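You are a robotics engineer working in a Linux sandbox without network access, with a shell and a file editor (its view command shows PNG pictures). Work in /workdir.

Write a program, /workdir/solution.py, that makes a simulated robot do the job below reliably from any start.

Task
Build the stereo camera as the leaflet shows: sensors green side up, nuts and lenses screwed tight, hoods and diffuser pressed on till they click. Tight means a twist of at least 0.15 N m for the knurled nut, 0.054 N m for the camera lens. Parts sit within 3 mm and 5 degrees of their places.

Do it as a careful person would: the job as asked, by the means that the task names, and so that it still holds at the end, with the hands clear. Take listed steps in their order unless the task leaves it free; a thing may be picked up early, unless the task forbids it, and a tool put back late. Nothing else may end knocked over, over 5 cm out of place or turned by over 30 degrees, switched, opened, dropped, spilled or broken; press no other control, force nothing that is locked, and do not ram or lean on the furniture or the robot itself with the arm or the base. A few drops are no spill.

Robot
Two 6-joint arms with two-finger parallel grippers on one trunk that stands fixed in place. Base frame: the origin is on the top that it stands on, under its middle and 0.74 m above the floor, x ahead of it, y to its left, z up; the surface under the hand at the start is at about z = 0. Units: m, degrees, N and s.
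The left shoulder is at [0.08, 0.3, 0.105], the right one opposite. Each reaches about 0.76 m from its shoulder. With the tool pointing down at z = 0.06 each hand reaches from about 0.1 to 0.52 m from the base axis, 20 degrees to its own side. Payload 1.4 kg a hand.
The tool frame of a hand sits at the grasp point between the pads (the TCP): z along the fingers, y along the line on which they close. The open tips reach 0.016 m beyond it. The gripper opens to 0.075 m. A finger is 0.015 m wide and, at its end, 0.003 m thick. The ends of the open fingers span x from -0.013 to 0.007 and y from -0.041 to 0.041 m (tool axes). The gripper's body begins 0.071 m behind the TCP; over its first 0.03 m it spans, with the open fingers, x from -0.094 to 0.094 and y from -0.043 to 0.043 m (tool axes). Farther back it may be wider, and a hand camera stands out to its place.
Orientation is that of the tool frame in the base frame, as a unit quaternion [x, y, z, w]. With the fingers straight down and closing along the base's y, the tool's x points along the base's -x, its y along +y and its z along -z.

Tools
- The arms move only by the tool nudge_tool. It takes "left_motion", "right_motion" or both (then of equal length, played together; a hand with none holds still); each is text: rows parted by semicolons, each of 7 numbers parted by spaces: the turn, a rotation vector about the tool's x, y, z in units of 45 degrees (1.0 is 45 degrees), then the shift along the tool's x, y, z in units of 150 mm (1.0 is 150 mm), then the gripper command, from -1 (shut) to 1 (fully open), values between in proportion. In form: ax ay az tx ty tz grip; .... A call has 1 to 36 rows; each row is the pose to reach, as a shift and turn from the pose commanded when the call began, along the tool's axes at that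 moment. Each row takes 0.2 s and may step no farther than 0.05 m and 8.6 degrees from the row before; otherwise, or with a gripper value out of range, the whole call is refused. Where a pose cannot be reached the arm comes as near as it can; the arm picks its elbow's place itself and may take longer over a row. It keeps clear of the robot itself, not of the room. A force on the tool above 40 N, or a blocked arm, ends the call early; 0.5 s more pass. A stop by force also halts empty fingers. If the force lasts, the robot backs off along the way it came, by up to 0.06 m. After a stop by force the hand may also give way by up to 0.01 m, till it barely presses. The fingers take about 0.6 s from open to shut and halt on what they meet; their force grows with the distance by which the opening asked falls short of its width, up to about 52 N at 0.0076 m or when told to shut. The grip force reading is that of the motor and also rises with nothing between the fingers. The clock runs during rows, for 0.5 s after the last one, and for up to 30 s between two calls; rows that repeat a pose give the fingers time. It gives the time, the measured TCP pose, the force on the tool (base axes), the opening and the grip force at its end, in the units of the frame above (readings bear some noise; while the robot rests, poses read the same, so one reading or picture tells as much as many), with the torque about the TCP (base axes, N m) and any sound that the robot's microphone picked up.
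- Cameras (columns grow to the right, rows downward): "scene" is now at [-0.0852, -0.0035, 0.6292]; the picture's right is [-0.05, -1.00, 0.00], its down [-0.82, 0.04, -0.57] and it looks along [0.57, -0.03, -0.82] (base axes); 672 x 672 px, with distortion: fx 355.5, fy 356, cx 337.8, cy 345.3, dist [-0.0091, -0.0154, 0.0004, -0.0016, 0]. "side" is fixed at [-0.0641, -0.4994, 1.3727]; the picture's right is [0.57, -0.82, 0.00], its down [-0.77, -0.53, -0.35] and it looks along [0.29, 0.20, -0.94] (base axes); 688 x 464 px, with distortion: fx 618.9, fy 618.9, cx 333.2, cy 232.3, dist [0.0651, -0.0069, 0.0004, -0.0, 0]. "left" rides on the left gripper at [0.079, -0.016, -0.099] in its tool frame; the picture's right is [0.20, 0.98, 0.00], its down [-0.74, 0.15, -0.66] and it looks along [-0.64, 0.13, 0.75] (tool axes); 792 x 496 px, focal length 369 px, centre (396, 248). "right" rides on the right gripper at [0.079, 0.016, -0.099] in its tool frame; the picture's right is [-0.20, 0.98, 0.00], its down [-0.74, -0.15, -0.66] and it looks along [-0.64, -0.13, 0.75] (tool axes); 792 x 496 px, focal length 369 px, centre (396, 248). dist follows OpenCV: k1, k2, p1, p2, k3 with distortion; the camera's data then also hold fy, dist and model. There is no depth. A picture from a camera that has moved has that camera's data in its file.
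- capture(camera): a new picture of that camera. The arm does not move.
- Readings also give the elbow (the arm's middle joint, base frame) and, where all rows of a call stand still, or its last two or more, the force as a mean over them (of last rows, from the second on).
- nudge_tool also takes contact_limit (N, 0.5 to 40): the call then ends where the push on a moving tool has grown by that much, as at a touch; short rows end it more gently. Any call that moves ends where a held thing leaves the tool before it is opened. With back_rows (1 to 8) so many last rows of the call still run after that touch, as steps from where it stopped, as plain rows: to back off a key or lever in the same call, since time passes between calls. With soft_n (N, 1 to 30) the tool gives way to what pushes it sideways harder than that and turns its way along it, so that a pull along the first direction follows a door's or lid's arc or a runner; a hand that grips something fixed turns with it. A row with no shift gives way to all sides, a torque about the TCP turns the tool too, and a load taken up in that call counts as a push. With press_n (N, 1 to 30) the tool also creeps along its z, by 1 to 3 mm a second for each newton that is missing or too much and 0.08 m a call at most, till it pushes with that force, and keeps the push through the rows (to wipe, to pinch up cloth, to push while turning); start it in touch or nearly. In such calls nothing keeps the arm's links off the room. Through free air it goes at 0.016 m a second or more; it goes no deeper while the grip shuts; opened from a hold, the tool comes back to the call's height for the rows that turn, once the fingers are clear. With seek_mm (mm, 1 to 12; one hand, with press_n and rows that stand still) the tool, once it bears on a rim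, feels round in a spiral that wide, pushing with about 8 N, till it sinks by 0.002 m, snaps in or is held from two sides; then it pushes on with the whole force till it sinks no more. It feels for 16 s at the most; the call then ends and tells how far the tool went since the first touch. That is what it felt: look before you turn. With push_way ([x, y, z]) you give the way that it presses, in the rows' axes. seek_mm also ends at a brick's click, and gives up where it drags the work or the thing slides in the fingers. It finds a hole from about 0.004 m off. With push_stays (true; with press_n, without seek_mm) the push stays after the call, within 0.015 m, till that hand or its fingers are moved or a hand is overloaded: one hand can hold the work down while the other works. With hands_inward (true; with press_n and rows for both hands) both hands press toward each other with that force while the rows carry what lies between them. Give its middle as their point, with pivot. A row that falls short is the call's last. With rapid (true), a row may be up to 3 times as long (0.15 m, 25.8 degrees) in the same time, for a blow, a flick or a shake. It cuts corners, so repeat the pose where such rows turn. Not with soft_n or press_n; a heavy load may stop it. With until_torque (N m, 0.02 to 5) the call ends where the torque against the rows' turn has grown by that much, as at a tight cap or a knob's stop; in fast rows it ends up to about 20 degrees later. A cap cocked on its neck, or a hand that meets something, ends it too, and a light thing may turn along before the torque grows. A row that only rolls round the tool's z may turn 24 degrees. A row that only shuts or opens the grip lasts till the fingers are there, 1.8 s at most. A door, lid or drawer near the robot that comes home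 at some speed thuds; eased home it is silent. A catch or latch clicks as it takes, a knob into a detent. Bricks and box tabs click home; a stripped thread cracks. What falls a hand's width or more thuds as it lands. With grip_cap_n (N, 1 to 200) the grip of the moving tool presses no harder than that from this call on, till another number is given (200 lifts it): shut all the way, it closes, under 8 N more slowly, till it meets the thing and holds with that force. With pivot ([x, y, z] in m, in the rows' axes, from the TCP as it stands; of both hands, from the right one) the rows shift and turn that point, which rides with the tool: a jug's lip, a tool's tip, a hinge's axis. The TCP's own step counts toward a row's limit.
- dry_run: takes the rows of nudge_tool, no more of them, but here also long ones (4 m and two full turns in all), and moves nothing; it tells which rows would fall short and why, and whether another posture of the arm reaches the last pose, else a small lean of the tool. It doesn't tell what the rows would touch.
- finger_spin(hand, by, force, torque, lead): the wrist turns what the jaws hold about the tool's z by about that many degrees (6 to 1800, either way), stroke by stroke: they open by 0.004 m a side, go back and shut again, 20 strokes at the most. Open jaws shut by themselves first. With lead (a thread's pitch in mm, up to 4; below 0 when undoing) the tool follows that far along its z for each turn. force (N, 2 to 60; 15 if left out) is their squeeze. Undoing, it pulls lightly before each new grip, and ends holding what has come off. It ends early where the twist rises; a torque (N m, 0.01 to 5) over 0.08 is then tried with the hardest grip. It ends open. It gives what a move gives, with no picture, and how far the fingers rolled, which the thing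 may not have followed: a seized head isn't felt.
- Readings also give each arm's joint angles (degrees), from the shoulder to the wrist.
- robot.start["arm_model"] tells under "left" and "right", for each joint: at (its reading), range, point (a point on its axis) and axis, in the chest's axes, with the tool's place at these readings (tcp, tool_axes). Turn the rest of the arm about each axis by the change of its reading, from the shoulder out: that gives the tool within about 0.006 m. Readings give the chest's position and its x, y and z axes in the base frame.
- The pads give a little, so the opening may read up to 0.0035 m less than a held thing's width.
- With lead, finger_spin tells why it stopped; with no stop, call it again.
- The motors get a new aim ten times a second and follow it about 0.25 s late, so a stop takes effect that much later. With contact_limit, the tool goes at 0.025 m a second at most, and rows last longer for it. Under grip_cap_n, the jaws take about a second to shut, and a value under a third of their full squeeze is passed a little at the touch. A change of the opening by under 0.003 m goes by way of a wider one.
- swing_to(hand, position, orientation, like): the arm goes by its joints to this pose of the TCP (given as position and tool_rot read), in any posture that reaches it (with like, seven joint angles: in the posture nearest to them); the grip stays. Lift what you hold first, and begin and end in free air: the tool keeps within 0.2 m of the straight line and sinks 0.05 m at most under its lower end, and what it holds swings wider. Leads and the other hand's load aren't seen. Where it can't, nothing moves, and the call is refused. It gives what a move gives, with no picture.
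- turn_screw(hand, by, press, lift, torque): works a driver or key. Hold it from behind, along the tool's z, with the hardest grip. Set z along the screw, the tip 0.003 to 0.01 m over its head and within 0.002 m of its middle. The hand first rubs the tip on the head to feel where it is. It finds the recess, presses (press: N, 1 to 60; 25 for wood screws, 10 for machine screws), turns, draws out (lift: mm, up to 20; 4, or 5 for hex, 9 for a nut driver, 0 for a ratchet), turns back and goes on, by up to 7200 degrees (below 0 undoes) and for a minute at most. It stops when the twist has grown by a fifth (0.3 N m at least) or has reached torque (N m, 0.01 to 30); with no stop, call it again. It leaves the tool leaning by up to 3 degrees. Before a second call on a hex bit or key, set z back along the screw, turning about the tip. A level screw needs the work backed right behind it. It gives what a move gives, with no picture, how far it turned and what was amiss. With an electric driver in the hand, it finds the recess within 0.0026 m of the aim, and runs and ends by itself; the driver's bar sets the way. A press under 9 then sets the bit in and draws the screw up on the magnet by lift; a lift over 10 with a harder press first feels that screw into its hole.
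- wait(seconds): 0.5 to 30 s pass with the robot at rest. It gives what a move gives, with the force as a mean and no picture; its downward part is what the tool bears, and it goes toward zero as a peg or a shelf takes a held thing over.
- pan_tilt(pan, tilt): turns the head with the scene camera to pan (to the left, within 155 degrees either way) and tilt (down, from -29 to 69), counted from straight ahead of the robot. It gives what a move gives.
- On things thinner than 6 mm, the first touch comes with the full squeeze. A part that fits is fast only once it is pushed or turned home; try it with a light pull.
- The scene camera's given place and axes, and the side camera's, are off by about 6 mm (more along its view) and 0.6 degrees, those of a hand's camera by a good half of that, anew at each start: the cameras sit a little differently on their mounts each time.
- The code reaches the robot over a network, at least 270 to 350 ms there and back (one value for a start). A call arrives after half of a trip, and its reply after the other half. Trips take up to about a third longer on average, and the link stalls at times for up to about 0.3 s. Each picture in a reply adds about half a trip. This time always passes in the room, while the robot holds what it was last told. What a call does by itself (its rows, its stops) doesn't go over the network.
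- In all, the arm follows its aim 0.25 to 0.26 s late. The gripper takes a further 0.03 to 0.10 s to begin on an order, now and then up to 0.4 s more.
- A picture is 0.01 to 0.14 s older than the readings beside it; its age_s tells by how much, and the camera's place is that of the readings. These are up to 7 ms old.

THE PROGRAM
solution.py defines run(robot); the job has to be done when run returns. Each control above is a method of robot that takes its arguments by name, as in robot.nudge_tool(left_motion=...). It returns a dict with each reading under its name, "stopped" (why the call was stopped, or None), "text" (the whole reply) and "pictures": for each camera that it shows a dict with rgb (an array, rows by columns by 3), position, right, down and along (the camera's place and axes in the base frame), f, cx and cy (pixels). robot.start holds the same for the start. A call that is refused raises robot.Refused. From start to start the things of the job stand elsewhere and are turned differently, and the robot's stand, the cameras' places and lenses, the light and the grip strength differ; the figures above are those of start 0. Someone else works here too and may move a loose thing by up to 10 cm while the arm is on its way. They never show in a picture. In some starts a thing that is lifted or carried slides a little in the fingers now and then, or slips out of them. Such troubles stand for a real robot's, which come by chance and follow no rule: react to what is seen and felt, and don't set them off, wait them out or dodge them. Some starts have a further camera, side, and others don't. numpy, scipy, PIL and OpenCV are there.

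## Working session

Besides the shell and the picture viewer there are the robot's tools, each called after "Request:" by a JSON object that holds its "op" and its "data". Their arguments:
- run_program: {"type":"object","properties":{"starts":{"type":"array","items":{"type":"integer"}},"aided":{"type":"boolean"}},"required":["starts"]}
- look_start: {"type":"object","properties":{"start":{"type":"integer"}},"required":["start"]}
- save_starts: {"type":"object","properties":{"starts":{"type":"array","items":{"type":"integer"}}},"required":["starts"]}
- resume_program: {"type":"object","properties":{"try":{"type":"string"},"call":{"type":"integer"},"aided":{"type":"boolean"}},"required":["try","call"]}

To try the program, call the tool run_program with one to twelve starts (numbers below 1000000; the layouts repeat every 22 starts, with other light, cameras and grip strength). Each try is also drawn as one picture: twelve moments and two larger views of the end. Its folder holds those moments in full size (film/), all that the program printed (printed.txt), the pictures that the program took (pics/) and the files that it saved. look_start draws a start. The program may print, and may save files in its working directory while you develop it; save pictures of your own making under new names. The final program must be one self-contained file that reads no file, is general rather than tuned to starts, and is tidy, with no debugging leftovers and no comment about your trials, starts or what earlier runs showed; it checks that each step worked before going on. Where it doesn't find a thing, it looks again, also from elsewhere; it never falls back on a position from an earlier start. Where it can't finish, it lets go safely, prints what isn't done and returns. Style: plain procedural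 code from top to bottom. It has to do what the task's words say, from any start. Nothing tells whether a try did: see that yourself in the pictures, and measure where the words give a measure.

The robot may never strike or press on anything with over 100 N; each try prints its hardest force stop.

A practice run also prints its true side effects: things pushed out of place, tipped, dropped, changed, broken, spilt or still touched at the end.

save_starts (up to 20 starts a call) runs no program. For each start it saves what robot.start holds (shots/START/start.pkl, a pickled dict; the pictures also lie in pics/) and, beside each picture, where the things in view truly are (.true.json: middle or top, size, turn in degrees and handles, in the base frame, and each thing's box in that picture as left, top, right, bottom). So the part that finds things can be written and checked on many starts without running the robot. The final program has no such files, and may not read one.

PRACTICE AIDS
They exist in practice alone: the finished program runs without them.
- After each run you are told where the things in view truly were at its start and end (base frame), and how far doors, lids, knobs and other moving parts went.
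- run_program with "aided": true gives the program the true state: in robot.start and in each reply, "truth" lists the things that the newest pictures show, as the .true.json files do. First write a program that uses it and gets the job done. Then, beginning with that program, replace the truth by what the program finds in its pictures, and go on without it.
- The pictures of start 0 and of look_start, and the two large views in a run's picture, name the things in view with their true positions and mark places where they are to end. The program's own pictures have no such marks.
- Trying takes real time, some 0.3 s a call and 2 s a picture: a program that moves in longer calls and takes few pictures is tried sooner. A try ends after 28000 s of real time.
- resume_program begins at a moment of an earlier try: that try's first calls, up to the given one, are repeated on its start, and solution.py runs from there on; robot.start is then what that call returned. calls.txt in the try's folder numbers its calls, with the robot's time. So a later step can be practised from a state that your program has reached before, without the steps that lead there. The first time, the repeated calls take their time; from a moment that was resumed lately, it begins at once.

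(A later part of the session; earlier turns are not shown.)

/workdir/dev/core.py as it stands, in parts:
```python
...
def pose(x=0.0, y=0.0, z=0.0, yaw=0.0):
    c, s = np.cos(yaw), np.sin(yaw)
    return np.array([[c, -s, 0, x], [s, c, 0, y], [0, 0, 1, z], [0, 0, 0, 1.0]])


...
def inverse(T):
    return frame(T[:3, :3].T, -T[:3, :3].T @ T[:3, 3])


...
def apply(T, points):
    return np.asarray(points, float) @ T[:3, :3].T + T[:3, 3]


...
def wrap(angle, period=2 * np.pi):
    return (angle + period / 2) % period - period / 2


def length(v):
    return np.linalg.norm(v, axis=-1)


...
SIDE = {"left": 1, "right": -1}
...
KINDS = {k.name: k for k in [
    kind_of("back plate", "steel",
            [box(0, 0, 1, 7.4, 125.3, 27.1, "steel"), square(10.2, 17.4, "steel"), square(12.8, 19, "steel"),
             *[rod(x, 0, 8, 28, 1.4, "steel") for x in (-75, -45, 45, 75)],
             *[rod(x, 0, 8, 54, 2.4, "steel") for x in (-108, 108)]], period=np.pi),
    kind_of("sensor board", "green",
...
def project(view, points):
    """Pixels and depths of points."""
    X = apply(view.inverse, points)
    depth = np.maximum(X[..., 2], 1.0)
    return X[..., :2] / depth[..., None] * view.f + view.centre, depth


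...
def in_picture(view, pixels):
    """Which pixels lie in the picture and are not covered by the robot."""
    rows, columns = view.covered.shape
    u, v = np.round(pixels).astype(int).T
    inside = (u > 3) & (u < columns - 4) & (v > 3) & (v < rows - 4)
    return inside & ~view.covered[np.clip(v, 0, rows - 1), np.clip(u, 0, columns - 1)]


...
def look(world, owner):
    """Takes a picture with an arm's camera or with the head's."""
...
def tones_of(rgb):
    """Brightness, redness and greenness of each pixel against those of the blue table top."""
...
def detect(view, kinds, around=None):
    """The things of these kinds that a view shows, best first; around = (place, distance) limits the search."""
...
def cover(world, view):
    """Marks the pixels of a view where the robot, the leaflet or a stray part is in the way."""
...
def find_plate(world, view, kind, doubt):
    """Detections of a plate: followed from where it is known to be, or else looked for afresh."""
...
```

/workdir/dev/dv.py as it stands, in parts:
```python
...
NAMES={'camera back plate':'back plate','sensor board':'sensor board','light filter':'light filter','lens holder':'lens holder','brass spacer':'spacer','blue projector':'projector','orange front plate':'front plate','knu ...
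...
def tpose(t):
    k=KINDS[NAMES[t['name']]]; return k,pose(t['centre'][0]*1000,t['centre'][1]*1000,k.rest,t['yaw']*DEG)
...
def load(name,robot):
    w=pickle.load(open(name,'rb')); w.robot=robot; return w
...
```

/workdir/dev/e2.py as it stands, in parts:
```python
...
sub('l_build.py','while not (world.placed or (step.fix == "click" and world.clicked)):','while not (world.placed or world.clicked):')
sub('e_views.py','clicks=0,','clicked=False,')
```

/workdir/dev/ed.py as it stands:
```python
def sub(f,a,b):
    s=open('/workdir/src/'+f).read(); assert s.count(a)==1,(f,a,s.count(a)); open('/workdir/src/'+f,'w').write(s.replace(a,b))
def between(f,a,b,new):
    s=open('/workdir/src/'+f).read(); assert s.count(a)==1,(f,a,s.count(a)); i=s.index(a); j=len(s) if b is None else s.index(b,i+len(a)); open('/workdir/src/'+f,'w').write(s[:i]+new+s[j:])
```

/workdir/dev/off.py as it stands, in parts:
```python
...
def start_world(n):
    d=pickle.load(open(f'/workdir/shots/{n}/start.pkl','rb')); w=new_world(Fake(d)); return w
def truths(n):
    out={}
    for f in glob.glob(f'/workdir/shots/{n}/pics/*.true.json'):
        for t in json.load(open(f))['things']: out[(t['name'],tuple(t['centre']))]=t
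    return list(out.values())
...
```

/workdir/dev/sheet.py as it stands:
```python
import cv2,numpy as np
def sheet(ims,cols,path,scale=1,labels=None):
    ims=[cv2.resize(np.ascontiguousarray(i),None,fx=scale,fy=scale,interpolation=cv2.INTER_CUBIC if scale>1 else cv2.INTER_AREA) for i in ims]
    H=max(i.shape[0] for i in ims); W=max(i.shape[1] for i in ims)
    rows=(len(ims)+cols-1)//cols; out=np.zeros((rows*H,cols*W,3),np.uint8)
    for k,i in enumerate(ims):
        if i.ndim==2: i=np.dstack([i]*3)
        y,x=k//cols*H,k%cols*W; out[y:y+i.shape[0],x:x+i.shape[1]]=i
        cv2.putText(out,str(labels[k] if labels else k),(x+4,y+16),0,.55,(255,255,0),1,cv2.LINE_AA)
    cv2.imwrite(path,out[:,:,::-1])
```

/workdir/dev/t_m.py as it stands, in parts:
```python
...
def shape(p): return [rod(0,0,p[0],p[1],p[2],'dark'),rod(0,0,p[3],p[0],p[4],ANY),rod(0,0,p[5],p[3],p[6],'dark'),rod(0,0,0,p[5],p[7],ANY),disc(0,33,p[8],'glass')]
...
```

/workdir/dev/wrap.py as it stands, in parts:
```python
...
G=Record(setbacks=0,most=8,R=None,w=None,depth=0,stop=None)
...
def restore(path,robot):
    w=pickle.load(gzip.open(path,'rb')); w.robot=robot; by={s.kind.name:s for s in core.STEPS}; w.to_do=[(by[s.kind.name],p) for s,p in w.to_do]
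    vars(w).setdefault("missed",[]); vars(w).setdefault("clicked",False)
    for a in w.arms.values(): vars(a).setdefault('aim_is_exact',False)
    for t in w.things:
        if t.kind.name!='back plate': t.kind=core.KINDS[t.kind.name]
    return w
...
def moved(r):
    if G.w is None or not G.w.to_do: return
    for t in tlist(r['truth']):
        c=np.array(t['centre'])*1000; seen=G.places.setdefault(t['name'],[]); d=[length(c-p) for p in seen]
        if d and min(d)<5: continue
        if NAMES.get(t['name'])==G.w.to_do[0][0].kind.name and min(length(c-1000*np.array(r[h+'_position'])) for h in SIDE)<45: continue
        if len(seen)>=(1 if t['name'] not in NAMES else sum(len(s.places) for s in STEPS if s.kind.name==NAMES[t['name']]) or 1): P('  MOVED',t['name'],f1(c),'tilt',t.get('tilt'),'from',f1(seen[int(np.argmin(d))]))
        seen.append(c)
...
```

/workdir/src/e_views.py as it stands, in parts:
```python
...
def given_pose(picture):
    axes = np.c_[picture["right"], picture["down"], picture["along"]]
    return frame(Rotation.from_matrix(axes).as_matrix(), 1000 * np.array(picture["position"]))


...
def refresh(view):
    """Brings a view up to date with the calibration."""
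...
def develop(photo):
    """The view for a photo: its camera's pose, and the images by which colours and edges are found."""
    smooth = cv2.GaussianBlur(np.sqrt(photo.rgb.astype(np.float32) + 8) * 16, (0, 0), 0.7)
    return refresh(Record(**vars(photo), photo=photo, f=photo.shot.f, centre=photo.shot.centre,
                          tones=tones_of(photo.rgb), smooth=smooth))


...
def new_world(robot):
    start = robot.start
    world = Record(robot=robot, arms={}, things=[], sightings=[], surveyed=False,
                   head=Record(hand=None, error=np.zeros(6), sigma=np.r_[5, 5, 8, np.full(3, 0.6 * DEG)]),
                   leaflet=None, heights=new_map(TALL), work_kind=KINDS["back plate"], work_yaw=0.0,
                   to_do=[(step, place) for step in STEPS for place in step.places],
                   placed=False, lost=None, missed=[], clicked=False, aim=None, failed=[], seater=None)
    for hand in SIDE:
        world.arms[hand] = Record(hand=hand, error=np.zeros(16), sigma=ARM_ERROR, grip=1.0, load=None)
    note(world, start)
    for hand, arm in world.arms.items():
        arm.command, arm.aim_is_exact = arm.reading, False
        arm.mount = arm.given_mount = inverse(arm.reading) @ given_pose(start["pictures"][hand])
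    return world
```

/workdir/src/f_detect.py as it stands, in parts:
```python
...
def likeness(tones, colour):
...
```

View /workdir/view/c.png

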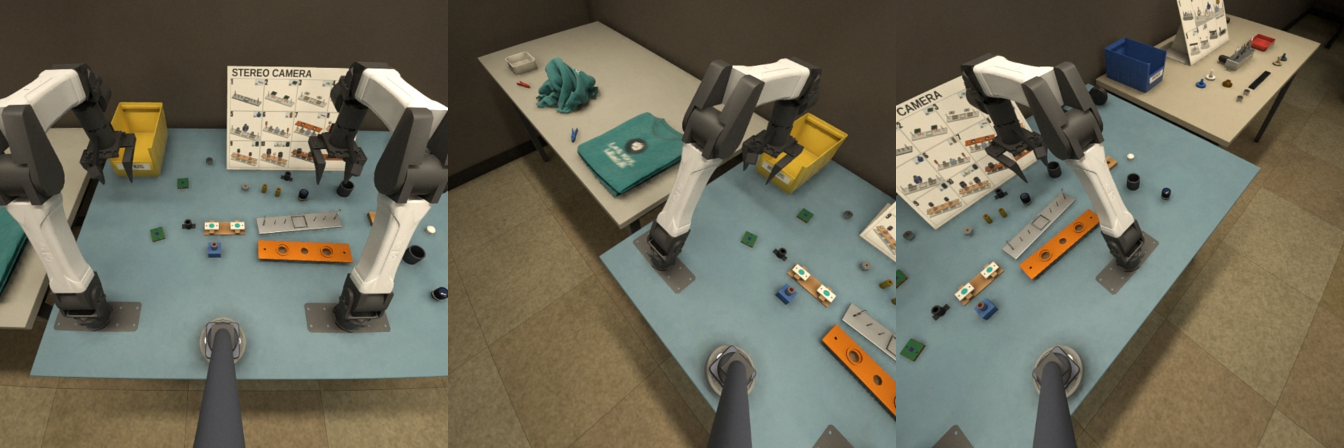

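```bash
cd /workdir; cat src/f_detect.py | sed -n 1,240p
```

```text
# ---------------------------------------------------------------- finding things in pictures

CELL, MAP_CORNER, MAP_SIZE = 2.0, np.array([-400.0, -950.0]), (700, 950)
LEAFLET = np.array([(0, -210, 0), (0, 210, 0), (149, 210, 257), (149, -210, 257),
                    (185, -210, 0), (185, 210, 0)], float)
BALL = np.array([p / length(p) for p in np.mgrid[-1:2, -1:2, -1:2].reshape(3, -1).T if p.any()])


def tones_of(rgb):
    """Brightness, redness and greenness of each pixel against those of the blue table top."""
    logs = np.log(cv2.GaussianBlur(rgb.astype(np.float32), (0, 0), 0.7) + 8)
    tones = logs @ np.float32([[1 / 3, 1, -0.5], [1 / 3, 0, 1], [1 / 3, -1, -0.5]])
    bright, red, green = tones[::4, ::4].reshape(-1, 3).T
    bluish = (bright > 3.9) & (red < -0.12) & (red > -0.6) & (green > 0) & (green < -0.4 * red)
    if bluish.sum() < 200:
        return tones - np.float32([4.85, -0.28, 0.06])
    return tones - np.median(np.c_[bright, red, green][bluish], axis=0).astype(np.float32)


def likeness(tones, colour):
    best = 0
    for ranges in COLOURS[colour]:
        low, high = np.float32(ranges[::2]), np.float32(ranges[1::2])
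        off = [(channel - np.clip(channel, a, b)) / np.float32(soft)
               for channel, a, b, soft in zip(cv2.split(tones), low, high, (0.15, 0.06, 0.035))]
        best = np.maximum(best, cv2.exp(-np.minimum(off[0] ** 2 + off[1] ** 2 + off[2] ** 2, 20)))
    return best


def to_cells(xy):
    return (np.asarray(xy)[..., :2] - MAP_CORNER) / CELL


def from_above(view, image, z=0.0, step=1):
    """An image of a view laid out on the map (every step-th cell), as if all it shows were at the height z."""
    lens = np.array([[view.f, 0, view.centre[0]], [0, view.f, view.centre[1]], [0, 0, 1]])
    plane = np.array([[CELL * step, 0, MAP_CORNER[0]], [0, CELL * step, MAP_CORNER[1]], [0, 0, z], [0, 0, 1]])
    H = lens @ view.inverse[:3] @ plane
    columns, rows = MAP_SIZE[0] // step, MAP_SIZE[1] // step
    laid = cv2.warpPerspective(np.float32(image), H, (columns, rows), flags=cv2.INTER_LINEAR | cv2.WARP_INVERSE_MAP)
    depth = np.float32(H[2, 0] * np.arange(columns)) + np.float32(H[2, 1] * np.arange(rows)[:, None] + H[2, 2])
    return laid * ((depth > 30) & (depth < 3.2 * (view.pose[2, 3] - z)))


def fill_hull(image, pixels, value):
    corners = np.round(np.clip(pixels, -5000, 5000) * 8).astype(np.int32)
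    cv2.fillConvexPoly(image, cv2.convexHull(corners), value, shift=3)


def rim(e, z, grow=0.0):
    """The corners of a solid's cross-section at the height z."""
    angles = np.arange(16) * np.pi / 8
    unit = [(-1, -1), (1, -1), (1, 1), (-1, 1)] if e.kind == "box" else np.c_[np.cos(angles), np.sin(angles)]
    return np.c_[np.multiply(unit, (e.a + grow, e.b + grow)) + (e.x, e.y), np.full(len(unit), z)]


def corners_of(e, grow=0.0):
    return np.vstack([rim(e, e.z0, grow), rim(e, e.z1, grow)])


def heights_spanned(kind, T):
    """The lowest and the highest point of a part at T."""
    heights = apply(T, np.vstack([corners_of(e) for e in kind.shape] + [(0, 0, 0)]))[:, 2]
    return heights.min(), heights.max()


def painted(view, shape, T, size):
    """The shape's silhouette in a square view, and the part of it that has each colour."""
    names = [ANY, *COLOURS]
    labels, eye = np.zeros((size, size), np.uint8), apply(inverse(T), view.pose[:3, 3])
    for e in sorted(shape, key=lambda e: e.z1 * np.sign(eye[2])):
        if e.z1 > e.z0:
            fill_hull(labels, project(view, apply(T, corners_of(e)))[0], 1 + names.index(e.side))
        if eye[2] > e.z1:
            fill_hull(labels, project(view, apply(T, rim(e, e.z1)))[0], 1 + names.index(e.top))
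    return labels > 0, {names[k - 1]: labels == k for k in np.unique(labels) if k > 1}


def match_colours(view, kind, poses, reach, clutter=0.0):
    """Poses about a common middle, each shifted by up to reach to where it fits the colours; the best first.

    Table is expected round the part; clutter tells how far any other colour than its own will do as well.
    """
    middle = apply(poses[0], (0, 0, kind.shape[0].z1 / 2))
    scale = max(1.1, kind.radius / 40)
    half, slide = int((np.hypot(kind.radius, kind.height * 0.75) + 8) / scale), int(np.ceil(reach / scale))
    along = middle - view.pose[:3, 3]
    right = np.cross(view.pose[:3, 1], along)
    axes = np.array([v / length(v) for v in (right, np.cross(along, right), along)]).T
    patch = Record(f=length(along) / scale, centre=np.full(2, float(half)))
    place_camera(patch, frame(axes, view.pose[:3, 3]))
    grid = np.dstack([*np.meshgrid(*[np.arange(-half - slide, half + slide + 1) / patch.f] * 2)])
    source = project(view, apply(patch.pose, 100 * np.dstack([grid, np.ones(grid.shape[:2])])))[0].astype(np.float32)
    tones = cv2.remap(view.tones, source, None, cv2.INTER_LINEAR)
    seen = cv2.remap(np.uint8(~view.covered), source, None, cv2.INTER_NEAREST) > 0
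    maps = {colour: np.where(seen, likeness(tones, colour), np.float32(0.5))
            for colour in {"table", "wood", kind.colour} | {c for e in kind.shape for c in (e.top, e.side) if c}}
    ground = np.max([maps["table"], maps["wood"] * (1.0 if kind.rest else 0.5), clutter * (1 - maps[kind.colour])], 0)

    def share(likely, mask):
        return cv2.matchTemplate(likely, np.float32(mask / mask.sum()), cv2.TM_CCORR)

    matches = []
    for T in poses:
        silhouette, colours = painted(patch, kind.shape, T, 2 * half + 1)
        if colours:
            away = cv2.distanceTransform(np.uint8(~silhouette), cv2.DIST_L2, 3)
            weights = {colour: np.sqrt(mask.sum()) for colour, mask in colours.items()}
            score = sum(weights[c] * share(maps[c], colours[c]) for c in colours) / sum(weights.values())
            score = score * share(ground, (away > 1.5) & (away < 5))
            row, column = np.unravel_index(score.argmax(), score.shape)
            moved = on_level(patch, patch.centre + (column - slide, row - slide), middle[2]) - middle
            matches.append((score.max(), pose(*moved) @ T))
    return sorted(matches, key=lambda match: -match[0]) or [(0.0, poses[0])]


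def seeds_of(view, kind):
    """Places within reach where the picture has a blob of the kind's colour and size, with table round it."""
    step, level = 2 if kind.radius < 50 else 5, kind.rest + 0.7 * kind.shape[0].z1
    blob, ground = (from_above(view, likeness(view.tones, colour) * ~view.covered, level, step)
                    for colour in (kind.colour, "table"))
    size = int(1.9 * kind.radius / CELL / step) | 1
    near = cv2.GaussianBlur(cv2.blur(blob, (size, size)), (0, 0), size / 6)
    wide = 2 * size + 9
    peaks = ((near == cv2.dilate(near, np.ones((size // 2 | 1,) * 2))) & (near > 0.12)
             & (cv2.blur(ground, (wide, wide)) > 0.25) & (near > 1.5 * cv2.blur(blob, (wide, wide))))
    seeds = np.argwhere(peaks)[:, ::-1] * step * CELL + MAP_CORNER
    return [seed for seed in seeds if min(length(seed - arm_base(hand)[:2]) for hand in SIDE) < 830]


def table_sigma(kind, place=4.0, height=0.5):
    """How far a thing that stands on the table may be from where it is expected."""
    return place, place, height, 0.3 * DEG, 0.3 * DEG, 4 * DEG if kind.period else 1e-3


def detect(view, kinds, around=None):
    """The things of these kinds that a view shows, best first; around = (place, distance) limits the search."""
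    found = []
    for kind in kinds:
        yaws = np.arange(0, kind.period or 0.01, min(4.5 / kind.radius, 15 * DEG) if kind.radius < 50 else 4 * DEG)
        for seed in seeds_of(view, kind):
            if around is None or length(seed - around[0][:2]) < around[1]:
                colours, T = match_colours(view, kind, [pose(*seed, kind.rest, yaw) for yaw in yaws],
                                           5 + 0.3 * kind.radius)[0]
                if colours > 0.4:
                    T, edges, _ = fit_shape(view, kind.shape, T, table_sigma(kind), reaches=(3, 2, 1.5))
                    found.append(Record(kind=kind, pose=T, colours=colours, edges=edges,
                                        score=0.7 * colours + 0.3 * edges, thing=None,
                                        grain=length(T[:3, 3] - view.pose[:3, 3]) / view.f))
    kept = []
    for one in sorted(found, key=lambda one: -one.score):
        if not any(overlap(one.kind, one.pose, other.kind, other.pose) for other in kept):
            kept.append(one)
    return kept


def overlap(kind, T, other, U):
    """Whether the bodies of two things at T and U would lie in each other."""
    if other.radius > kind.radius:
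        return overlap(other, U, kind, T)
    x, y, _ = np.abs(apply(inverse(T), U[:3, 3]))
    return np.hypot(max(0, x - kind.shape[0].a + kind.width / 2), y) < 0.45 * (kind.width + other.width)


def sample(view, image, points):
    """An image of a view at the pixels of points (rows x columns x 3); zero outside it."""
    pixels, depth = project(view, points)
    return cv2.remap(image, np.float32(pixels), None, cv2.INTER_LINEAR) * (depth > 50)


def find_wall(views, corners):
    """Of the table's sides, the one that has the wall over it: the pose of its middle, x into the wall."""
    layers = [(2 * likeness(view.tones, "wall") - 0.5) * ~view.covered for view in views]
    sides = []
    for a, b, c in zip(corners, np.roll(corners, 1, axis=0), np.roll(corners, 2, axis=0)):
        strip = np.array([np.linspace((*a, z), (*b, z), 40) for z in (40, 80, 120, 160)])
        score = sum(sample(view, layer, strip).sum() for view, layer in zip(views, layers))
        sides.append((score, pose(*(a + b) / 2, 0, np.arctan2(*(b - c)[::-1]))))
    return max(sides, key=lambda side: side[0])[1]


def find_leaflet(views, wall):
    """The pose of the leaflet's foot. It stands before the wall, with paper on its face and table before it."""
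    def on_face(across, up):
        return np.array([(u * 0.5, a, u * 0.866) for a in across for u in up])

    across, up = np.linspace(-195, 195, 9), np.linspace(12, 285, 7)
    face, foot = on_face(across, up), on_face(across, [0]) - (15, 0, 0)
    beside = np.vstack([on_face((-225, 225), up[2:]), on_face(across, [312])])
    layers = []
    for view in views:
        paper = cv2.morphologyEx(likeness(view.tones, "paper"), cv2.MORPH_CLOSE, np.ones((9, 9)))
        table = likeness(view.tones, "table")
        layers.append([cv2.GaussianBlur(layer * ~view.covered, (0, 0), 2)
                       for layer in (2 * paper - 1 - table, 4 * table - 2 - 2 * paper, 0.45 - 1.5 * paper)])

    def best_of(xs, ys, yaws):
        best, places = (-np.inf,), np.array([(x, y, 0) for x in xs for y in ys], np.float32)
        for yaw in yaws:
            score = sum(sample(view, image, apply(wall, places[:, None] + apply(pose(yaw=yaw), points))).sum(1)
                        for view, images in zip(views, layers) for image, points in zip(images, (face, foot, beside)))
            best = max(best, (score.max(), *places[score.argmax(), :2], yaw))
        return best[1:]

    x, y, yaw = best_of(np.arange(-300, -180, 12), np.arange(-400, 400, 16), np.arange(-16, 17, 4) * DEG)
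    steps = np.arange(-4, 5) * 3
    x, y, yaw = best_of(x + steps, y + steps, yaw + steps * 0.25 * DEG)
    return wall @ pose(x, y, 0, yaw)


def fill_solid(view, mask, corners):
    """Marks where a convex solid shows, as far as it lies before the camera."""
    pixels, depth = project(view, corners)
    if depth.min() <= 25 < depth.max():
        pixels, depth = project(view, np.linspace(corners[:, None], corners[None], 12).reshape(-1, 3))
    if depth.max() > 25:
        fill_hull(mask, pixels[depth > 25], 1)


def astray(thing):
    """Whether a thing does not stand the way such things are laid out."""
    return thing.spot.pose[2, 2] < 0.995 or abs(thing.spot.pose[2, 3] - thing.kind.rest) > 3


def cover(world, view):
    """Marks the pixels of a view where the robot, the leaflet or a stray part is in the way."""
    mask = np.uint8(view.covered)
    balls = [robot_balls(hand, q)[:8 if hand == view.shot.owner.hand else None] for hand, q in view.joints.items()]
    solids = [ball[:3] + (ball[3] + 4) * BALL for ball in np.vstack([MAST, *balls])]
    solids += [corners_of(foot, 5) for foot in ARM_FEET]
    solids += [apply(thing.spot.pose, corners_of(e, 2)) for thing in filter(astray, world.things)
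               for e in thing.kind.shape]
    if world.leaflet is not None:
        solids.append(apply(world.leaflet, LEAFLET * (1, 1.03, 1.03)))
    for corners in solids:
        fill_solid(view, mask, corners)
    view.covered = mask > 0
    return view
```

Request:
{"op": "save_starts", "data": {"starts": [200,201,202,203,204,205,206,207,208,209,210,211,212,213,214,215,216,217,218,219]}}

```text
shots/200: start.pkl, pics/000_scene.true.json, pics/000_right.true.json, pics/000_left.true.json, pics/000_side.true.json
shots/201: start.pkl, pics/000_scene.true.json, pics/000_right.true.json, pics/000_left.true.json, pics/000_side.true.json
shots/202: start.pkl, pics/000_scene.true.json, pics/000_right.true.json, pics/000_left.true.json, pics/000_side.true.json
shots/203: start.pkl, pics/000_scene.true.json, pics/000_right.true.json, pics/000_left.true.json, pics/000_side.true.json
shots/204: start.pkl, pics/000_scene.true.json, pics/000_right.true.json, pics/000_left.true.json, pics/000_side.true.json
shots/205: start.pkl, pics/000_scene.true.json, pics/000_right.true.json, pics/000_left.true.json, pics/000_side.true.json
shots/206: start.pkl, pics/000_scene.true.json, pics/000_right.true.json, pics/000_left.true.json, pics/000_side.true.json
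shots/207: start.pkl, pics/000_scene.true.json, pics/000_right.true.json, pics/000_left.true.json, pics/000_side.true.json
shots/208: start.pkl, pics/000_scene.true.json, pics/000_right.true.json, pics/000_left.true.json, pics/000_side.true.json
shots/209: start.pkl, pics/000_scene.true.json, pics/000_right.true.json, pics/000_left.true.json, pics/000_side.true.json
shots/210: start.pkl, pics/000_scene.true.json, pics/000_right.true.json, pics/000_left.true.json, pics/000_side.true.json
shots/211: start.pkl, pics/000_scene.true.json, pics/000_right.true.json, pics/000_left.true.json, pics/000_side.true.json
shots/212: start.pkl, pics/000_scene.true.json, pics/000_right.true.json, pics/000_left.true.json, pics/000_side.true.json
shots/213: start.pkl, pics/000_scene.true.json, pics/000_right.true.json, pics/000_left.true.json, pics/000_side.true.json
shots/214: start.pkl, pics/000_scene.true.json, pics/000_right.true.json, pics/000_left.true.json, pics/000_side.true.json
shots/215: start.pkl, pics/000_scene.true.json, pics/000_right.true.json, pics/000_left.true.json, pics/000_side.true.json
shots/216: start.pkl, pics/000_scene.true.json, pics/000_right.true.json, pics/000_left.true.json, pics/000_side.true.json
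shots/217: start.pkl, pics/000_scene.true.json, pics/000_right.true.json, pics/000_left.true.json, pics/000_side.true.json
shots/218: start.pkl, pics/000_scene.true.json, pics/000_right.true.json, pics/000_left.true.json, pics/000_side.true.json
shots/219: start.pkl, pics/000_scene.true.json, pics/000_right.true.json, pics/000_left.true.json, pics/000_side.true.json
```

Request:
{"op": "save_starts", "data": {"starts": [220,221,222,223,224,225,226,227,228,229,230,231,232,233,234,235,236,237,238,239]}}

```text
shots/220: start.pkl, pics/000_scene.true.json, pics/000_right.true.json, pics/000_left.true.json, pics/000_side.true.json
shots/221: start.pkl, pics/000_scene.true.json, pics/000_right.true.json, pics/000_left.true.json, pics/000_side.true.json
shots/222: start.pkl, pics/000_scene.true.json, pics/000_right.true.json, pics/000_left.true.json, pics/000_side.true.json
shots/223: start.pkl, pics/000_scene.true.json, pics/000_right.true.json, pics/000_left.true.json, pics/000_side.true.json
shots/224: start.pkl, pics/000_scene.true.json, pics/000_right.true.json, pics/000_left.true.json, pics/000_side.true.json
shots/225: start.pkl, pics/000_scene.true.json, pics/000_right.true.json, pics/000_left.true.json, pics/000_side.true.json
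shots/226: start.pkl, pics/000_scene.true.json, pics/000_right.true.json, pics/000_left.true.json, pics/000_side.true.json
shots/227: start.pkl, pics/000_scene.true.json, pics/000_right.true.json, pics/000_left.true.json, pics/000_side.true.json
shots/228: start.pkl, pics/000_scene.true.json, pics/000_right.true.json, pics/000_left.true.json, pics/000_side.true.json
shots/229: start.pkl, pics/000_scene.true.json, pics/000_right.true.json, pics/000_left.true.json, pics/000_side.true.json
shots/230: start.pkl, pics/000_scene.true.json, pics/000_right.true.json, pics/000_left.true.json, pics/000_side.true.json
shots/231: start.pkl, pics/000_scene.true.json, pics/000_right.true.json, pics/000_left.true.json, pics/000_side.true.json
shots/232: start.pkl, pics/000_scene.true.json, pics/000_right.true.json, pics/000_left.true.json, pics/000_side.true.json
shots/233: start.pkl, pics/000_scene.true.json, pics/000_right.true.json, pics/000_left.true.json, pics/000_side.true.json
shots/234: start.pkl, pics/000_scene.true.json, pics/000_right.true.json, pics/000_left.true.json, pics/000_side.true.json
shots/235: start.pkl, pics/000_scene.true.json, pics/000_right.true.json, pics/000_left.true.json, pics/000_side.true.json
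shots/236: start.pkl, pics/000_scene.true.json, pics/000_right.true.json, pics/000_left.true.json, pics/000_side.true.json
shots/237: start.pkl, pics/000_scene.true.json, pics/000_right.true.json, pics/000_left.true.json, pics/000_side.true.json
shots/238: start.pkl, pics/000_scene.true.json, pics/000_right.true.json, pics/000_left.true.json, pics/000_side.true.json
shots/239: start.pkl, pics/000_scene.true.json, pics/000_right.true.json, pics/000_left.true.json, pics/000_side.true.json
```

Request:
{"op": "save_starts", "data": {"starts": [240,241,242,243,244,245,246,247,248,249,250,251,252,253,254,255,256,257,258,108]}}

```text
shots/240: start.pkl, pics/000_scene.true.json, pics/000_right.true.json, pics/000_left.true.json, pics/000_side.true.json
shots/241: start.pkl, pics/000_scene.true.json, pics/000_right.true.json, pics/000_left.true.json, pics/000_side.true.json
shots/242: start.pkl, pics/000_scene.true.json, pics/000_right.true.json, pics/000_left.true.json, pics/000_side.true.json
shots/243: start.pkl, pics/000_scene.true.json, pics/000_right.true.json, pics/000_left.true.json, pics/000_side.true.json
shots/244: start.pkl, pics/000_scene.true.json, pics/000_right.true.json, pics/000_left.true.json, pics/000_side.true.json
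shots/245: start.pkl, pics/000_scene.true.json, pics/000_right.true.json, pics/000_left.true.json, pics/000_side.true.json
shots/246: start.pkl, pics/000_scene.true.json, pics/000_right.true.json, pics/000_left.true.json, pics/000_side.true.json
shots/247: start.pkl, pics/000_scene.true.json, pics/000_right.true.json, pics/000_left.true.json, pics/000_side.true.json
shots/248: start.pkl, pics/000_scene.true.json, pics/000_right.true.json, pics/000_left.true.json, pics/000_side.true.json
shots/249: start.pkl, pics/000_scene.true.json, pics/000_right.true.json, pics/000_left.true.json, pics/000_side.true.json
shots/250: start.pkl, pics/000_scene.true.json, pics/000_right.true.json, pics/000_left.true.json, pics/000_side.true.json
shots/251: start.pkl, pics/000_scene.true.json, pics/000_right.true.json, pics/000_left.true.json, pics/000_side.true.json
shots/252: start.pkl, pics/000_scene.true.json, pics/000_right.true.json, pics/000_left.true.json, pics/000_side.true.json
shots/253: start.pkl, pics/000_scene.true.json, pics/000_right.true.json, pics/000_left.true.json, pics/000_side.true.json
shots/254: start.pkl, pics/000_scene.true.json, pics/000_right.true.json, pics/000_left.true.json, pics/000_side.true.json
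shots/255: start.pkl, pics/000_scene.true.json, pics/000_right.true.json, pics/000_left.true.json, pics/000_side.true.json
shots/256: start.pkl, pics/000_scene.true.json, pics/000_right.true.json, pics/000_left.true.json, pics/000_side.true.json
shots/257: start.pkl, pics/000_scene.true.json, pics/000_right.true.json, pics/000_left.true.json, pics/000_side.true.json
shots/258: start.pkl, pics/000_scene.true.json, pics/000_right.true.json, pics/000_left.true.json, pics/000_side.true.json
shots/108: start.pkl, pics/000_scene.true.json, pics/000_right.true.json, pics/000_left.true.json, pics/000_side.true.json
```

```bash
cd /workdir/dev; cat > t_tone.py <<'E'
from off import *
import core
def raw(rgb):
    logs=np.log(cv2.GaussianBlur(rgb.astype(np.float32),(0,0),.7)+8)
    return logs@np.float32([[1/3,1,-.5],[1/3,0,1],[1/3,-1,-.5]])
rows=[]
for n in sorted(map(int,os.listdir('/workdir/shots'))):
    d=pickle.load(open(f'/workdir/shots/{n}/start.pkl','rb'))
    for cam in ('scene','left','right'):
        rgb=d['pictures'][cam]['rgb']; t=raw(rgb); s=t[::4,::4].reshape(-1,3); s=s[(s[:,0]>3.9)&(s[:,1]<.05)]
        H,a,b=np.histogram2d(s[:,1],s[:,2],(np.arange(-.9,.06,.02),np.arange(-.2,.4,.01))); H=cv2.GaussianBlur(H,(0,0),1.5); i,j=np.unravel_index(H.argmax(),H.shape)
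        near=(abs(s[:,1]-a[i]-.01)<.08)&(abs(s[:,2]-b[j]-.005)<.04); m=np.median(s[near],0)
        old=(t-tones_of(rgb))[0,0]
        rows.append([n,('scene','left','right').index(cam),*m,near.sum(),*(old-m)])
R=np.array(rows); np.set_printoptions(precision=3,suppress=True)
for c in range(3):
    print(c,'\n',np.percentile(R[R[:,1]==c][:,2:],[0,5,50,95,100],axis=0))
print(R[(abs(R[:,7])>.025)|(abs(R[:,8])>.012)])
E
python t_tone.py
```

```text
0 
 [[    4.671    -0.422     0.022  6947.       -0.131    -0.256    -0.021]
 [    4.763    -0.33      0.035  7688.15     -0.012    -0.02     -0.001]
 [    4.889    -0.237     0.056  8844.5      -0.001     0.       -0.   ]
 [    5.056    -0.14      0.078 10250.55      0.003     0.001     0.   ]
 [    5.119    -0.024     0.089 11339.        0.013     0.003     0.005]]
1 
 [[    4.5      -0.48      0.031  8045.       -0.043    -0.201    -0.029]
 [    4.594    -0.35      0.036  8319.95     -0.003    -0.018    -0.003]
 [    4.793    -0.239     0.061 11049.       -0.        0.       -0.   ]
 [    4.977    -0.141     0.078 15519.7       0.026     0.        0.   ]
 [    5.011    -0.079     0.094 16415.        0.105     0.005     0.002]]
2 
 [[    4.628    -0.481     0.028 10206.       -0.192    -0.17     -0.012]
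 [    4.704    -0.355     0.037 10347.95     -0.014    -0.008    -0.001]
 [    4.839    -0.25      0.057 12015.       -0.001     0.       -0.   ]
 [    5.041    -0.161     0.078 14644.95      0.002     0.001     0.   ]
 [    5.086    -0.107     0.1   14959.        0.011     0.005     0.003]]
[[   19.        1.        4.624    -0.094     0.044  9671.        0.06     -0.033     0.002]
 [  108.        0.        4.967    -0.11      0.081  9896.       -0.117    -0.17     -0.021]
 [  203.        1.        4.745    -0.155     0.087 10011.        0.105    -0.125    -0.027]
 [  203.        2.        5.042    -0.11      0.072 14204.       -0.192    -0.17     -0.012]
 [  204.        0.        4.944    -0.024     0.055  8131.       -0.094    -0.256     0.005]
 [  220.        0.        4.95     -0.126     0.059  9137.       -0.088    -0.032     0.002]
 [  228.        1.        4.893    -0.079     0.072  8209.       -0.043    -0.201    -0.012]
 [  235.        0.        4.965    -0.172     0.085  8787.       -0.131    -0.028    -0.01 ]
 [  244.        1.        4.829    -0.188     0.089 12878.        0.021    -0.092    -0.029]]
```

```bash
cd /workdir/dev; cat > e1.py <<'E'
from ed import *
between('f_detect.py',"def tones_of(","def likeness(",'''def tones_of(rgb):
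    """Brightness, redness and greenness of each pixel."""
    logs = np.log(cv2.GaussianBlur(rgb.astype(np.float32), (0, 0), 0.7) + 8)
    return logs @ np.float32([[1 / 3, 1, -0.5], [1 / 3, 0, 1], [1 / 3, -1, -0.5]])


def table_tone(tones, expected=None):
    """The tone of the table top: near that expected, or else that of the bluest of the large surfaces."""
    tones = tones[::4, ::4].reshape(-1, 3)
    if expected is None:
        greyish = tones[(tones[:, 0] > 3.9) & (np.abs(tones[:, 1:] - (-0.25, 0.06)) < (0.4, 0.08)).all(1)]
        expected = np.percentile(greyish, 25, axis=0)
    for _ in range(2):
        near = tones[(np.abs(tones - expected) < (0.9, 0.12, 0.05)).all(1)]
        expected = np.median(near, axis=0) if len(near) > 300 else expected
    return np.float32(expected)


''')
sub('e_views.py',"""    return refresh(Record(**vars(photo), photo=photo, f=photo.shot.f, centre=photo.shot.centre,
                          tones=tones_of(photo.rgb), smooth=smooth))""","""    tones = tones_of(photo.rgb)
    return refresh(Record(**vars(photo), photo=photo, f=photo.shot.f, centre=photo.shot.centre,
                          tones=tones - table_tone(tones, photo.shot.owner.tone), smooth=smooth))""")
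sub('e_views.py',"""        arm.mount = arm.given_mount = inverse(arm.reading) @ given_pose(start["pictures"][hand])
""","""        arm.mount = arm.given_mount = inverse(arm.reading) @ given_pose(start["pictures"][hand])
    for owner in (world.head, *world.arms.values()):
        owner.tone = table_tone(tones_of(start["pictures"][owner.hand or "scene"]["rgb"]))
""")
E
python e1.py; python build.py
python - <<'E'
s=open('/workdir/dev/wrap.py').read()
s=s.replace("min(length(c-1000*np.array(r[h+'_position'])) for h in SIDE)<45","min(length(c-a.reading[:3,3]) for a in G.w.arms.values())<45")
s=s.replace("""    for a in w.arms.values(): vars(a).setdefault('aim_is_exact',False)
""","""    for a in w.arms.values(): vars(a).setdefault('aim_is_exact',False)
    for a in [w.head,*w.arms.values()]: vars(a).setdefault('tone',None)
""")
open('/workdir/dev/wrap.py','w').write(s)
E
sed -i 's/old=(t-tones_of(rgb))\[0,0\]/old=table_tone(t,table_tone(t))/' t_tone.py; python t_tone.py | tail -9; ls t_*.py; cat dv.py
```

```text
 [    4.977    -0.141     0.078 15519.7       0.001     0.        0.   ]
 [    5.011    -0.079     0.094 16415.        0.003     0.001     0.   ]]
2 
 [[    4.628    -0.481     0.028 10206.       -0.005    -0.       -0.   ]
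 [    4.704    -0.355     0.037 10347.95     -0.002     0.       -0.   ]
 [    4.839    -0.25      0.057 12015.       -0.        0.       -0.   ]
 [    5.041    -0.161     0.078 14644.95      0.        0.       -0.   ]
 [    5.086    -0.107     0.1   14959.        0.001     0.        0.   ]]
[]
t_a.py
t_all.py
t_body.py
t_det.py
t_f.py
t_leaf.py
t_lens.py
t_m.py
t_map.py
t_p.py
t_pin.py
t_pl.py
t_plan.py
t_prof.py
t_q.py
t_q2.py
t_ref.py
t_s.py
t_s2.py
t_stat.py
t_tone.py
t_v.py
t_wall.py
t_z.py
"""development helpers"""
import sys,pickle,copy,time,numpy as np,cv2
import core
from core import *
np.set_printoptions(precision=2,suppress=True,linewidth=190)
NAMES={'camera back plate':'back plate','sensor board':'sensor board','light filter':'light filter','lens holder':'lens holder','brass spacer':'spacer','blue projector':'projector','orange front plate':'front plate','knurled nut':'nut','camera lens':'lens','lens hood':'hood','white diffuser':'diffuser'}
class Rec:
    def __init__(s,robot): s.r=robot; s.start=robot.start; s.Refused=robot.Refused; s.last=robot.start; s.truth=robot.start.get('truth'); s.n=0; s.log=[]; s.t=robot.start.get('time',0)
    def __getattr__(s,k):
        f=getattr(s.r,k)
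        def g(**kw):
            r=f(**kw); s.n+=1; s.last=r; s.t=r.get('time',s.t)
            if r.get('truth'): s.truth=r['truth']
            s.log.append((k,kw,dict(r)))
            extra={a:b for a,b in r.items() if a not in s.start and a not in('taken','stops so far') and 'allow a turn' not in a and a not in('truth','pictures') and 'mean force' not in a}
            if r.get('stopped') or extra: print('   !!',s.n,k,r.get('stopped'),{a:b for a,b in extra.items() if not a.startswith('stop')})
            return r
        return g
def tofile(): sys.stdout=open('out.txt','w',buffering=1)
def tlist(t): return t['things'] if isinstance(t,dict) else t
def tpose(t):
    k=KINDS[NAMES[t['name']]]; return k,pose(t['centre'][0]*1000,t['centre'][1]*1000,k.rest,t['yaw']*DEG)
def merge_truth(w,tr):
    for t in tlist(tr):
        if t['name'] not in NAMES: continue
        k,T=tpose(t)
        if not any(h.kind.name==k.name and length((h.spot.pose-T)[:2,3])<20 for h in w.things): w.things.append(Record(kind=k,spot=Record(pose=T),true=T))
def v6(T): v=untwist(T); return np.r_[v[:3],v[3:]/DEG]
def overlay(view,items,name,z=2,crop=None):
    im=cv2.resize(view.rgb,None,fx=z,fy=z,interpolation=cv2.INTER_CUBIC)
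    for i,(shape,T) in enumerate(items):
        for x,y in visible_edges(view,shape,T,items[:i]+items[i+1:])[1]: cv2.circle(im,(int((x+.5)*z),int((y+.5)*z)),1,[(255,0,255),(0,255,0),(255,255,0)][i%3],-1)
    if crop: im=im[crop[1]*z:crop[3]*z,crop[0]*z:crop[2]*z]
    cv2.imwrite(name+'.png',im[:,:,::-1])
def save(w,name):
    r=w.robot; w.robot=None; pickle.dump(w,open(name,'wb')); w.robot=r
def load(name,robot):
    w=pickle.load(open(name,'rb')); w.robot=robot; return w
def goj(w,a,T,**kw):
    q=joints_for(a.hand,reading_for(a,T)); assert slack(q)>0,(q/DEG)
    return play(w,a,by_joints(a.hand,joints_for(a.hand,a.command),q),**kw)
def refit(w,v,search=12):
    out=[]
    for h in sorted(w.things,key=lambda h:'plate' not in h.kind.name):
        if h.spot is None: continue
        px,d=project(v,h.spot.pose[None,:3,3]); big='plate' in h.kind.name
        if not big and (not in_picture(v,px)[0] or d[0]>450): continue
        if len(visible_edges(v,h.kind.shape,h.spot.pose)[0])<(100 if big else 15): continue
        sig=(10,10,5,2*DEG,2*DEG,4*DEG) if big else (10,10,1,.5*DEG,.5*DEG,4*DEG if h.kind.period else 1e-3)
        T,su,_=fit_shape(v,h.kind.shape,h.spot.pose,sig,search=search*(2 if big else 1),reaches=(8,6,4,3,2,2,1.5) if big else (4,3,2,1.5))
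        out.append(f'{h.kind.name[:6]} {su:.2f}')
        if su>0.5:
            add_sighting(w,v,h,T)
            if big: calibrate(w); refresh(v)
    if w.sightings: m=calibrate(w); refresh(v); print('  refit',out,'misfit',np.percentile(m,[50,90,100]))
```

```bash
cd /workdir/dev; python - <<'E'
import json
print(json.dumps(json.load(open('/workdir/shots/200/pics/000_scene.true.json'))['things'][1]))
E
cat > t_tail.py <<'E'
from off import *
import core,collections
cv2.setNumThreads(1)
rows=[]
for n in sorted(map(int,os.listdir('/workdir/shots')))[int(sys.argv[1])::2]:
    w=start_world(n)
    for o in (w.head,*w.arms.values()):
        cam=o.hand or 'scene'; v=cover(w,look(w,o)); tt=[t for t in json.load(open(f'/workdir/shots/{n}/pics/000_{cam}.true.json'))['things'] if t['name'] in NAMES]
        found=detect(v,[KINDS[k] for k in {NAMES[t['name']] for t in tt}])
        for t in tt:
            b=[x for k,x in t.items() if 'box' in k][0]; x0,y0,x1,y1=map(int,b)
            if x0<4 or y0<4 or x1>v.rgb.shape[1]-4 or y1>v.rgb.shape[0]-4 or v.covered[y0-3:y1+3,x0-3:x1+3].any(): continue
            dist=length(1000*np.array(t['centre'])-v.pose[:3,3])
            if o.hand and dist>420: continue
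            sc=[(f.score,f.colours,f.edges) for f in found if f.kind.name==NAMES[t['name']] and (abs(project(v,apply(f.pose,(0,0,f.kind.height/2)))[0]-((x0+x1)/2,(y0+y1)/2))<((x1-x0)/2+2,(y1-y0)/2+2)).all()]
            rows.append((n,cam,NAMES[t['name']],*max(sc,default=(0,0,0)),dist,b))
pickle.dump(rows,open(f'/tmp/tail{sys.argv[1]}.pkl','wb'))
E
export OMP_NUM_THREADS=1 OPENBLAS_NUM_THREADS=1; time (python t_tail.py 0 & python t_tail.py 1; wait); cat > t_tail2.py <<'E'
import pickle,numpy as np,collections
R=sum((pickle.load(open(f'/tmp/tail{i}.pkl','rb')) for i in (0,1)),[])
for k in sorted({r[2] for r in R}):
    o=k.ljust(13)
    for sc in (True,False):
        s=np.array([r[3] for r in R if r[2]==k and (r[1]=='scene')==sc])
        if len(s): o+=f' | n{len(s):4d} miss {np.mean(s<.55):.2f} p10 {np.percentile(s,10):.2f} med {np.median(s):.2f}'
    print(o)
g=collections.defaultdict(list)
for r in R: g[r[:2]].append(r)
for key,rs in sorted(g.items(),key=lambda kv:-sum(r[3]<.55 for r in kv[1]))[:14]: print(key,len(rs),[f'{r[2]} {r[3]:.2f}' for r in rs if r[3]<.55])
print([(r[0],r[1],r[2],round(r[3],2)) for r in R if r[1]!='scene' and r[3]<.55])
E
python t_tail2.py
```

```text
{"name": "sensor board", "centre": [0.224, 0.527, 0.004], "size": [0.04, 0.036, 0.008], "yaw": -100.0, "tilt": 0, "foot_top_z": [0.0, 0.008], "box": [148, 293, 176, 315]}Traceback (most recent call last):
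  File "/workdir/dev/t_tail.py", line 11, in <module>
    b=[x for k,x in t.items() if 'box' in k][0]; x0,y0,x1,y1=map(int,b)
      ~~~~~~~~~~~~~~~~~~~~~~~~~~~~~~~~~~~~~~^^^
IndexError: list index out of range
Traceback (most recent call last):
  File "/workdir/dev/t_tail.py", line 11, in <module>
    b=[x for k,x in t.items() if 'box' in k][0]; x0,y0,x1,y1=map(int,b)
      ~~~~~~~~~~~~~~~~~~~~~~~~~~~~~~~~~~~~~~^^^
IndexError: list index out of range

real	0m4.475s
user	0m7.173s
sys	0m0.192s
Traceback (most recent call last):
  File "/workdir/dev/t_tail2.py", line 2, in <module>
    R=sum((pickle.load(open(f'/tmp/tail{i}.pkl','rb')) for i in (0,1)),[])
  File "/workdir/dev/t_tail2.py", line 2, in <genexpr>
    R=sum((pickle.load(open(f'/tmp/tail{i}.pkl','rb')) for i in (0,1)),[])
                       ~~~~^^^^^^^^^^^^^^^^^^^^^^^^^^
FileNotFoundError: [Errno 2] No such file or directory: '/tmp/tail0.pkl'
```

```bash
cd /workdir/dev; sed -i "s/if t\['name'\] in NAMES\]/if t['name'] in NAMES and 'box' in t]/" t_tail.py; export OMP_NUM_THREADS=1 OPENBLAS_NUM_THREADS=1; time (python t_tail.py 0 & python t_tail.py 1; wait); python t_tail2.py
```

```text
back plate    | n  86 miss 0.58 p10 0.00 med 0.00
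front plate   | n  66 miss 0.02 p10 0.80 med 0.84
hood          | n  64 miss 0.00 p10 0.79 med 0.82 | n  10 miss 0.10 p10 0.64 med 0.92
lens          | n 158 miss 0.02 p10 0.74 med 0.82 | n  30 miss 0.07 p10 0.66 med 0.79
lens holder   | n 161 miss 0.00 p10 0.75 med 0.80 | n  49 miss 0.00 p10 0.72 med 0.91
light filter  | n 144 miss 0.00 p10 0.67 med 0.78 | n  19 miss 0.00 p10 0.69 med 0.73
nut           | n 181 miss 0.00 p10 0.81 med 0.94 | n  52 miss 0.00 p10 0.72 med 0.91
projector     | n  68 miss 0.01 p10 0.79 med 0.87 | n  13 miss 0.00 p10 0.79 med 0.85
sensor board  | n 124 miss 0.02 p10 0.82 med 0.90 | n  27 miss 0.04 p10 0.59 med 0.74
spacer        | n 178 miss 0.01 p10 0.62 med 0.72 | n  58 miss 0.00 p10 0.79 med 0.91
(251, 'scene') 15 ['back plate 0.00', 'projector 0.00', 'lens 0.00', 'lens 0.00']
(239, 'scene') 14 ['back plate 0.00', 'sensor board 0.00']
(19, 'scene') 15 ['back plate 0.00', 'sensor board 0.00']
(0, 'scene') 14 ['back plate 0.00']
(4, 'scene') 13 ['back plate 0.00']
(8, 'scene') 16 ['front plate 0.51']
(14, 'scene') 12 ['back plate 0.00']
(16, 'scene') 11 ['back plate 0.00']
(22, 'scene') 14 ['back plate 0.00']
(26, 'scene') 13 ['back plate 0.00']
(30, 'scene') 16 ['lens 0.00']
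(36, 'scene') 14 ['back plate 0.00']
(38, 'scene') 11 ['back plate 0.00']
(108, 'left') 2 ['sensor board 0.54']
[(108, 'left', 'sensor board', np.float64(0.54)), (239, 'right', 'lens', 0), (247, 'right', 'hood', 0), (206, 'left', 'lens', 0)]
real	2m51.158s
user	5m33.390s
sys	0m0.717s
```

```bash
cd /workdir/dev; cat > t_tail3.py <<'E'
from off import *
cv2.setNumThreads(1)
out=[]
for n in sorted(map(int,os.listdir('/workdir/shots')))[int(sys.argv[1])::2]:
    w=start_world(n); v=cover(w,look(w,w.head)); k=KINDS['back plate']
    t=[t for t in truths(n) if t['name']=='camera back plate'][0]; T=tpose(t)[1]
    px,_=project(v,apply(T,np.linspace((-120,0,5),(120,0,5),13))); vis=np.mean([in_picture(v,p[None])[0] and not v.covered[int(p[1]),int(p[0])] for p in px])
    d=[f for f in detect(v,[k]) if length((f.pose-T)[:2,3])<25]; f=find_plate(w,v,k,12)
    out.append((round(d[0].colours,2) if d else 0,round(f[0].score,2) if f else 0,n,round(vis,1)))
print([tuple(map(float,o)) for o in sorted(out) if o[3]>.7][:9],[tuple(map(float,o)) for o in out if o[3]>.7 and o[1]<.7],np.median([o[0] for o in out]))
E
export OMP_NUM_THREADS=1 OPENBLAS_NUM_THREADS=1; (python t_tail3.py 0 & python t_tail3.py 1; wait); python -c "
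import cv2,numpy as np
a=cv2.imread('/workdir/shots/251/pics/000_scene.png')[150:550]
b=[cv2.resize(cv2.imread(f'/workdir/shots/{n}/pics/000_{c}.png'),(640,400)) for n,c in((239,'right'),(247,'right'),(206,'left'))]
cv2.imwrite('/workdir/view/c.png',np.vstack([np.hstack([a[:,16:656],b[0]]),np.hstack(b[1:])]))"
```

```text
[(0.0, 0.0, 0.0, 1.0), (0.0, 0.0, 4.0, 1.0), (0.0, 0.0, 6.0, 1.0), (0.0, 0.0, 14.0, 1.0), (0.0, 0.0, 16.0, 1.0), (0.0, 0.0, 22.0, 1.0), (0.0, 0.0, 26.0, 1.0), (0.0, 0.0, 28.0, 1.0), (0.0, 0.0, 36.0, 1.0)] [(0.0, 0.0, 0.0, 1.0), (0.0, 0.0, 4.0, 1.0), (0.0, 0.0, 6.0, 1.0), (0.0, 0.0, 14.0, 1.0), (0.0, 0.0, 16.0, 1.0), (0.0, 0.0, 22.0, 1.0), (0.0, 0.0, 26.0, 1.0), (0.0, 0.0, 28.0, 1.0), (0.0, 0.0, 36.0, 1.0), (0.0, 0.0, 38.0, 1.0), (0.0, 0.0, 203.0, 1.0), (0.0, 0.0, 205.0, 1.0), (0.0, 0.0, 207.0, 1.0), (0.0, 0.0, 211.0, 1.0), (0.0, 0.0, 213.0, 1.0), (0.0, 0.0, 219.0, 1.0), (0.0, 0.0, 221.0, 1.0), (0.0, 0.0, 229.0, 1.0), (0.0, 0.0, 233.0, 1.0), (0.0, 0.0, 235.0, 1.0), (0.0, 0.0, 239.0, 1.0), (0.0, 0.0, 241.0, 1.0), (0.0, 0.0, 243.0, 1.0), (0.0, 0.0, 247.0, 1.0), (0.0, 0.0, 251.0, 1.0), (0.0, 0.0, 255.0, 1.0), (0.0, 0.0, 257.0, 1.0)] 0.0
[(0.0, 0.0, 1.0, 1.0), (0.0, 0.0, 5.0, 1.0), (0.0, 0.0, 7.0, 1.0), (0.0, 0.0, 9.0, 1.0), (0.0, 0.0, 13.0, 1.0), (0.0, 0.0, 15.0, 1.0), (0.0, 0.0, 17.0, 1.0), (0.0, 0.0, 19.0, 1.0), (0.0, 0.0, 21.0, 1.0)] [(0.0, 0.0, 1.0, 1.0), (0.0, 0.0, 5.0, 1.0), (0.0, 0.0, 7.0, 1.0), (0.0, 0.0, 9.0, 1.0), (0.0, 0.0, 13.0, 1.0), (0.0, 0.0, 15.0, 1.0), (0.0, 0.0, 17.0, 1.0), (0.0, 0.0, 19.0, 1.0), (0.0, 0.0, 21.0, 1.0), (0.0, 0.0, 23.0, 1.0), (0.0, 0.0, 27.0, 1.0), (0.0, 0.0, 31.0, 1.0), (0.0, 0.0, 35.0, 1.0), (0.0, 0.0, 37.0, 1.0), (0.0, 0.0, 202.0, 1.0), (0.0, 0.0, 204.0, 1.0), (0.0, 0.0, 212.0, 1.0), (0.0, 0.0, 214.0, 1.0), (0.0, 0.0, 220.0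, 1.0), (0.0, 0.0, 224.0, 1.0), (0.0, 0.0, 226.0, 1.0), (0.0, 0.0, 234.0, 1.0), (0.0, 0.0, 236.0, 1.0), (0.0, 0.0, 242.0, 1.0), (0.0, 0.0, 246.0, 1.0), (0.0, 0.0, 248.0, 1.0), (0.0, 0.0, 256.0, 1.0), (0.0, 0.0, 258.0, 1.0)] 0.0
```

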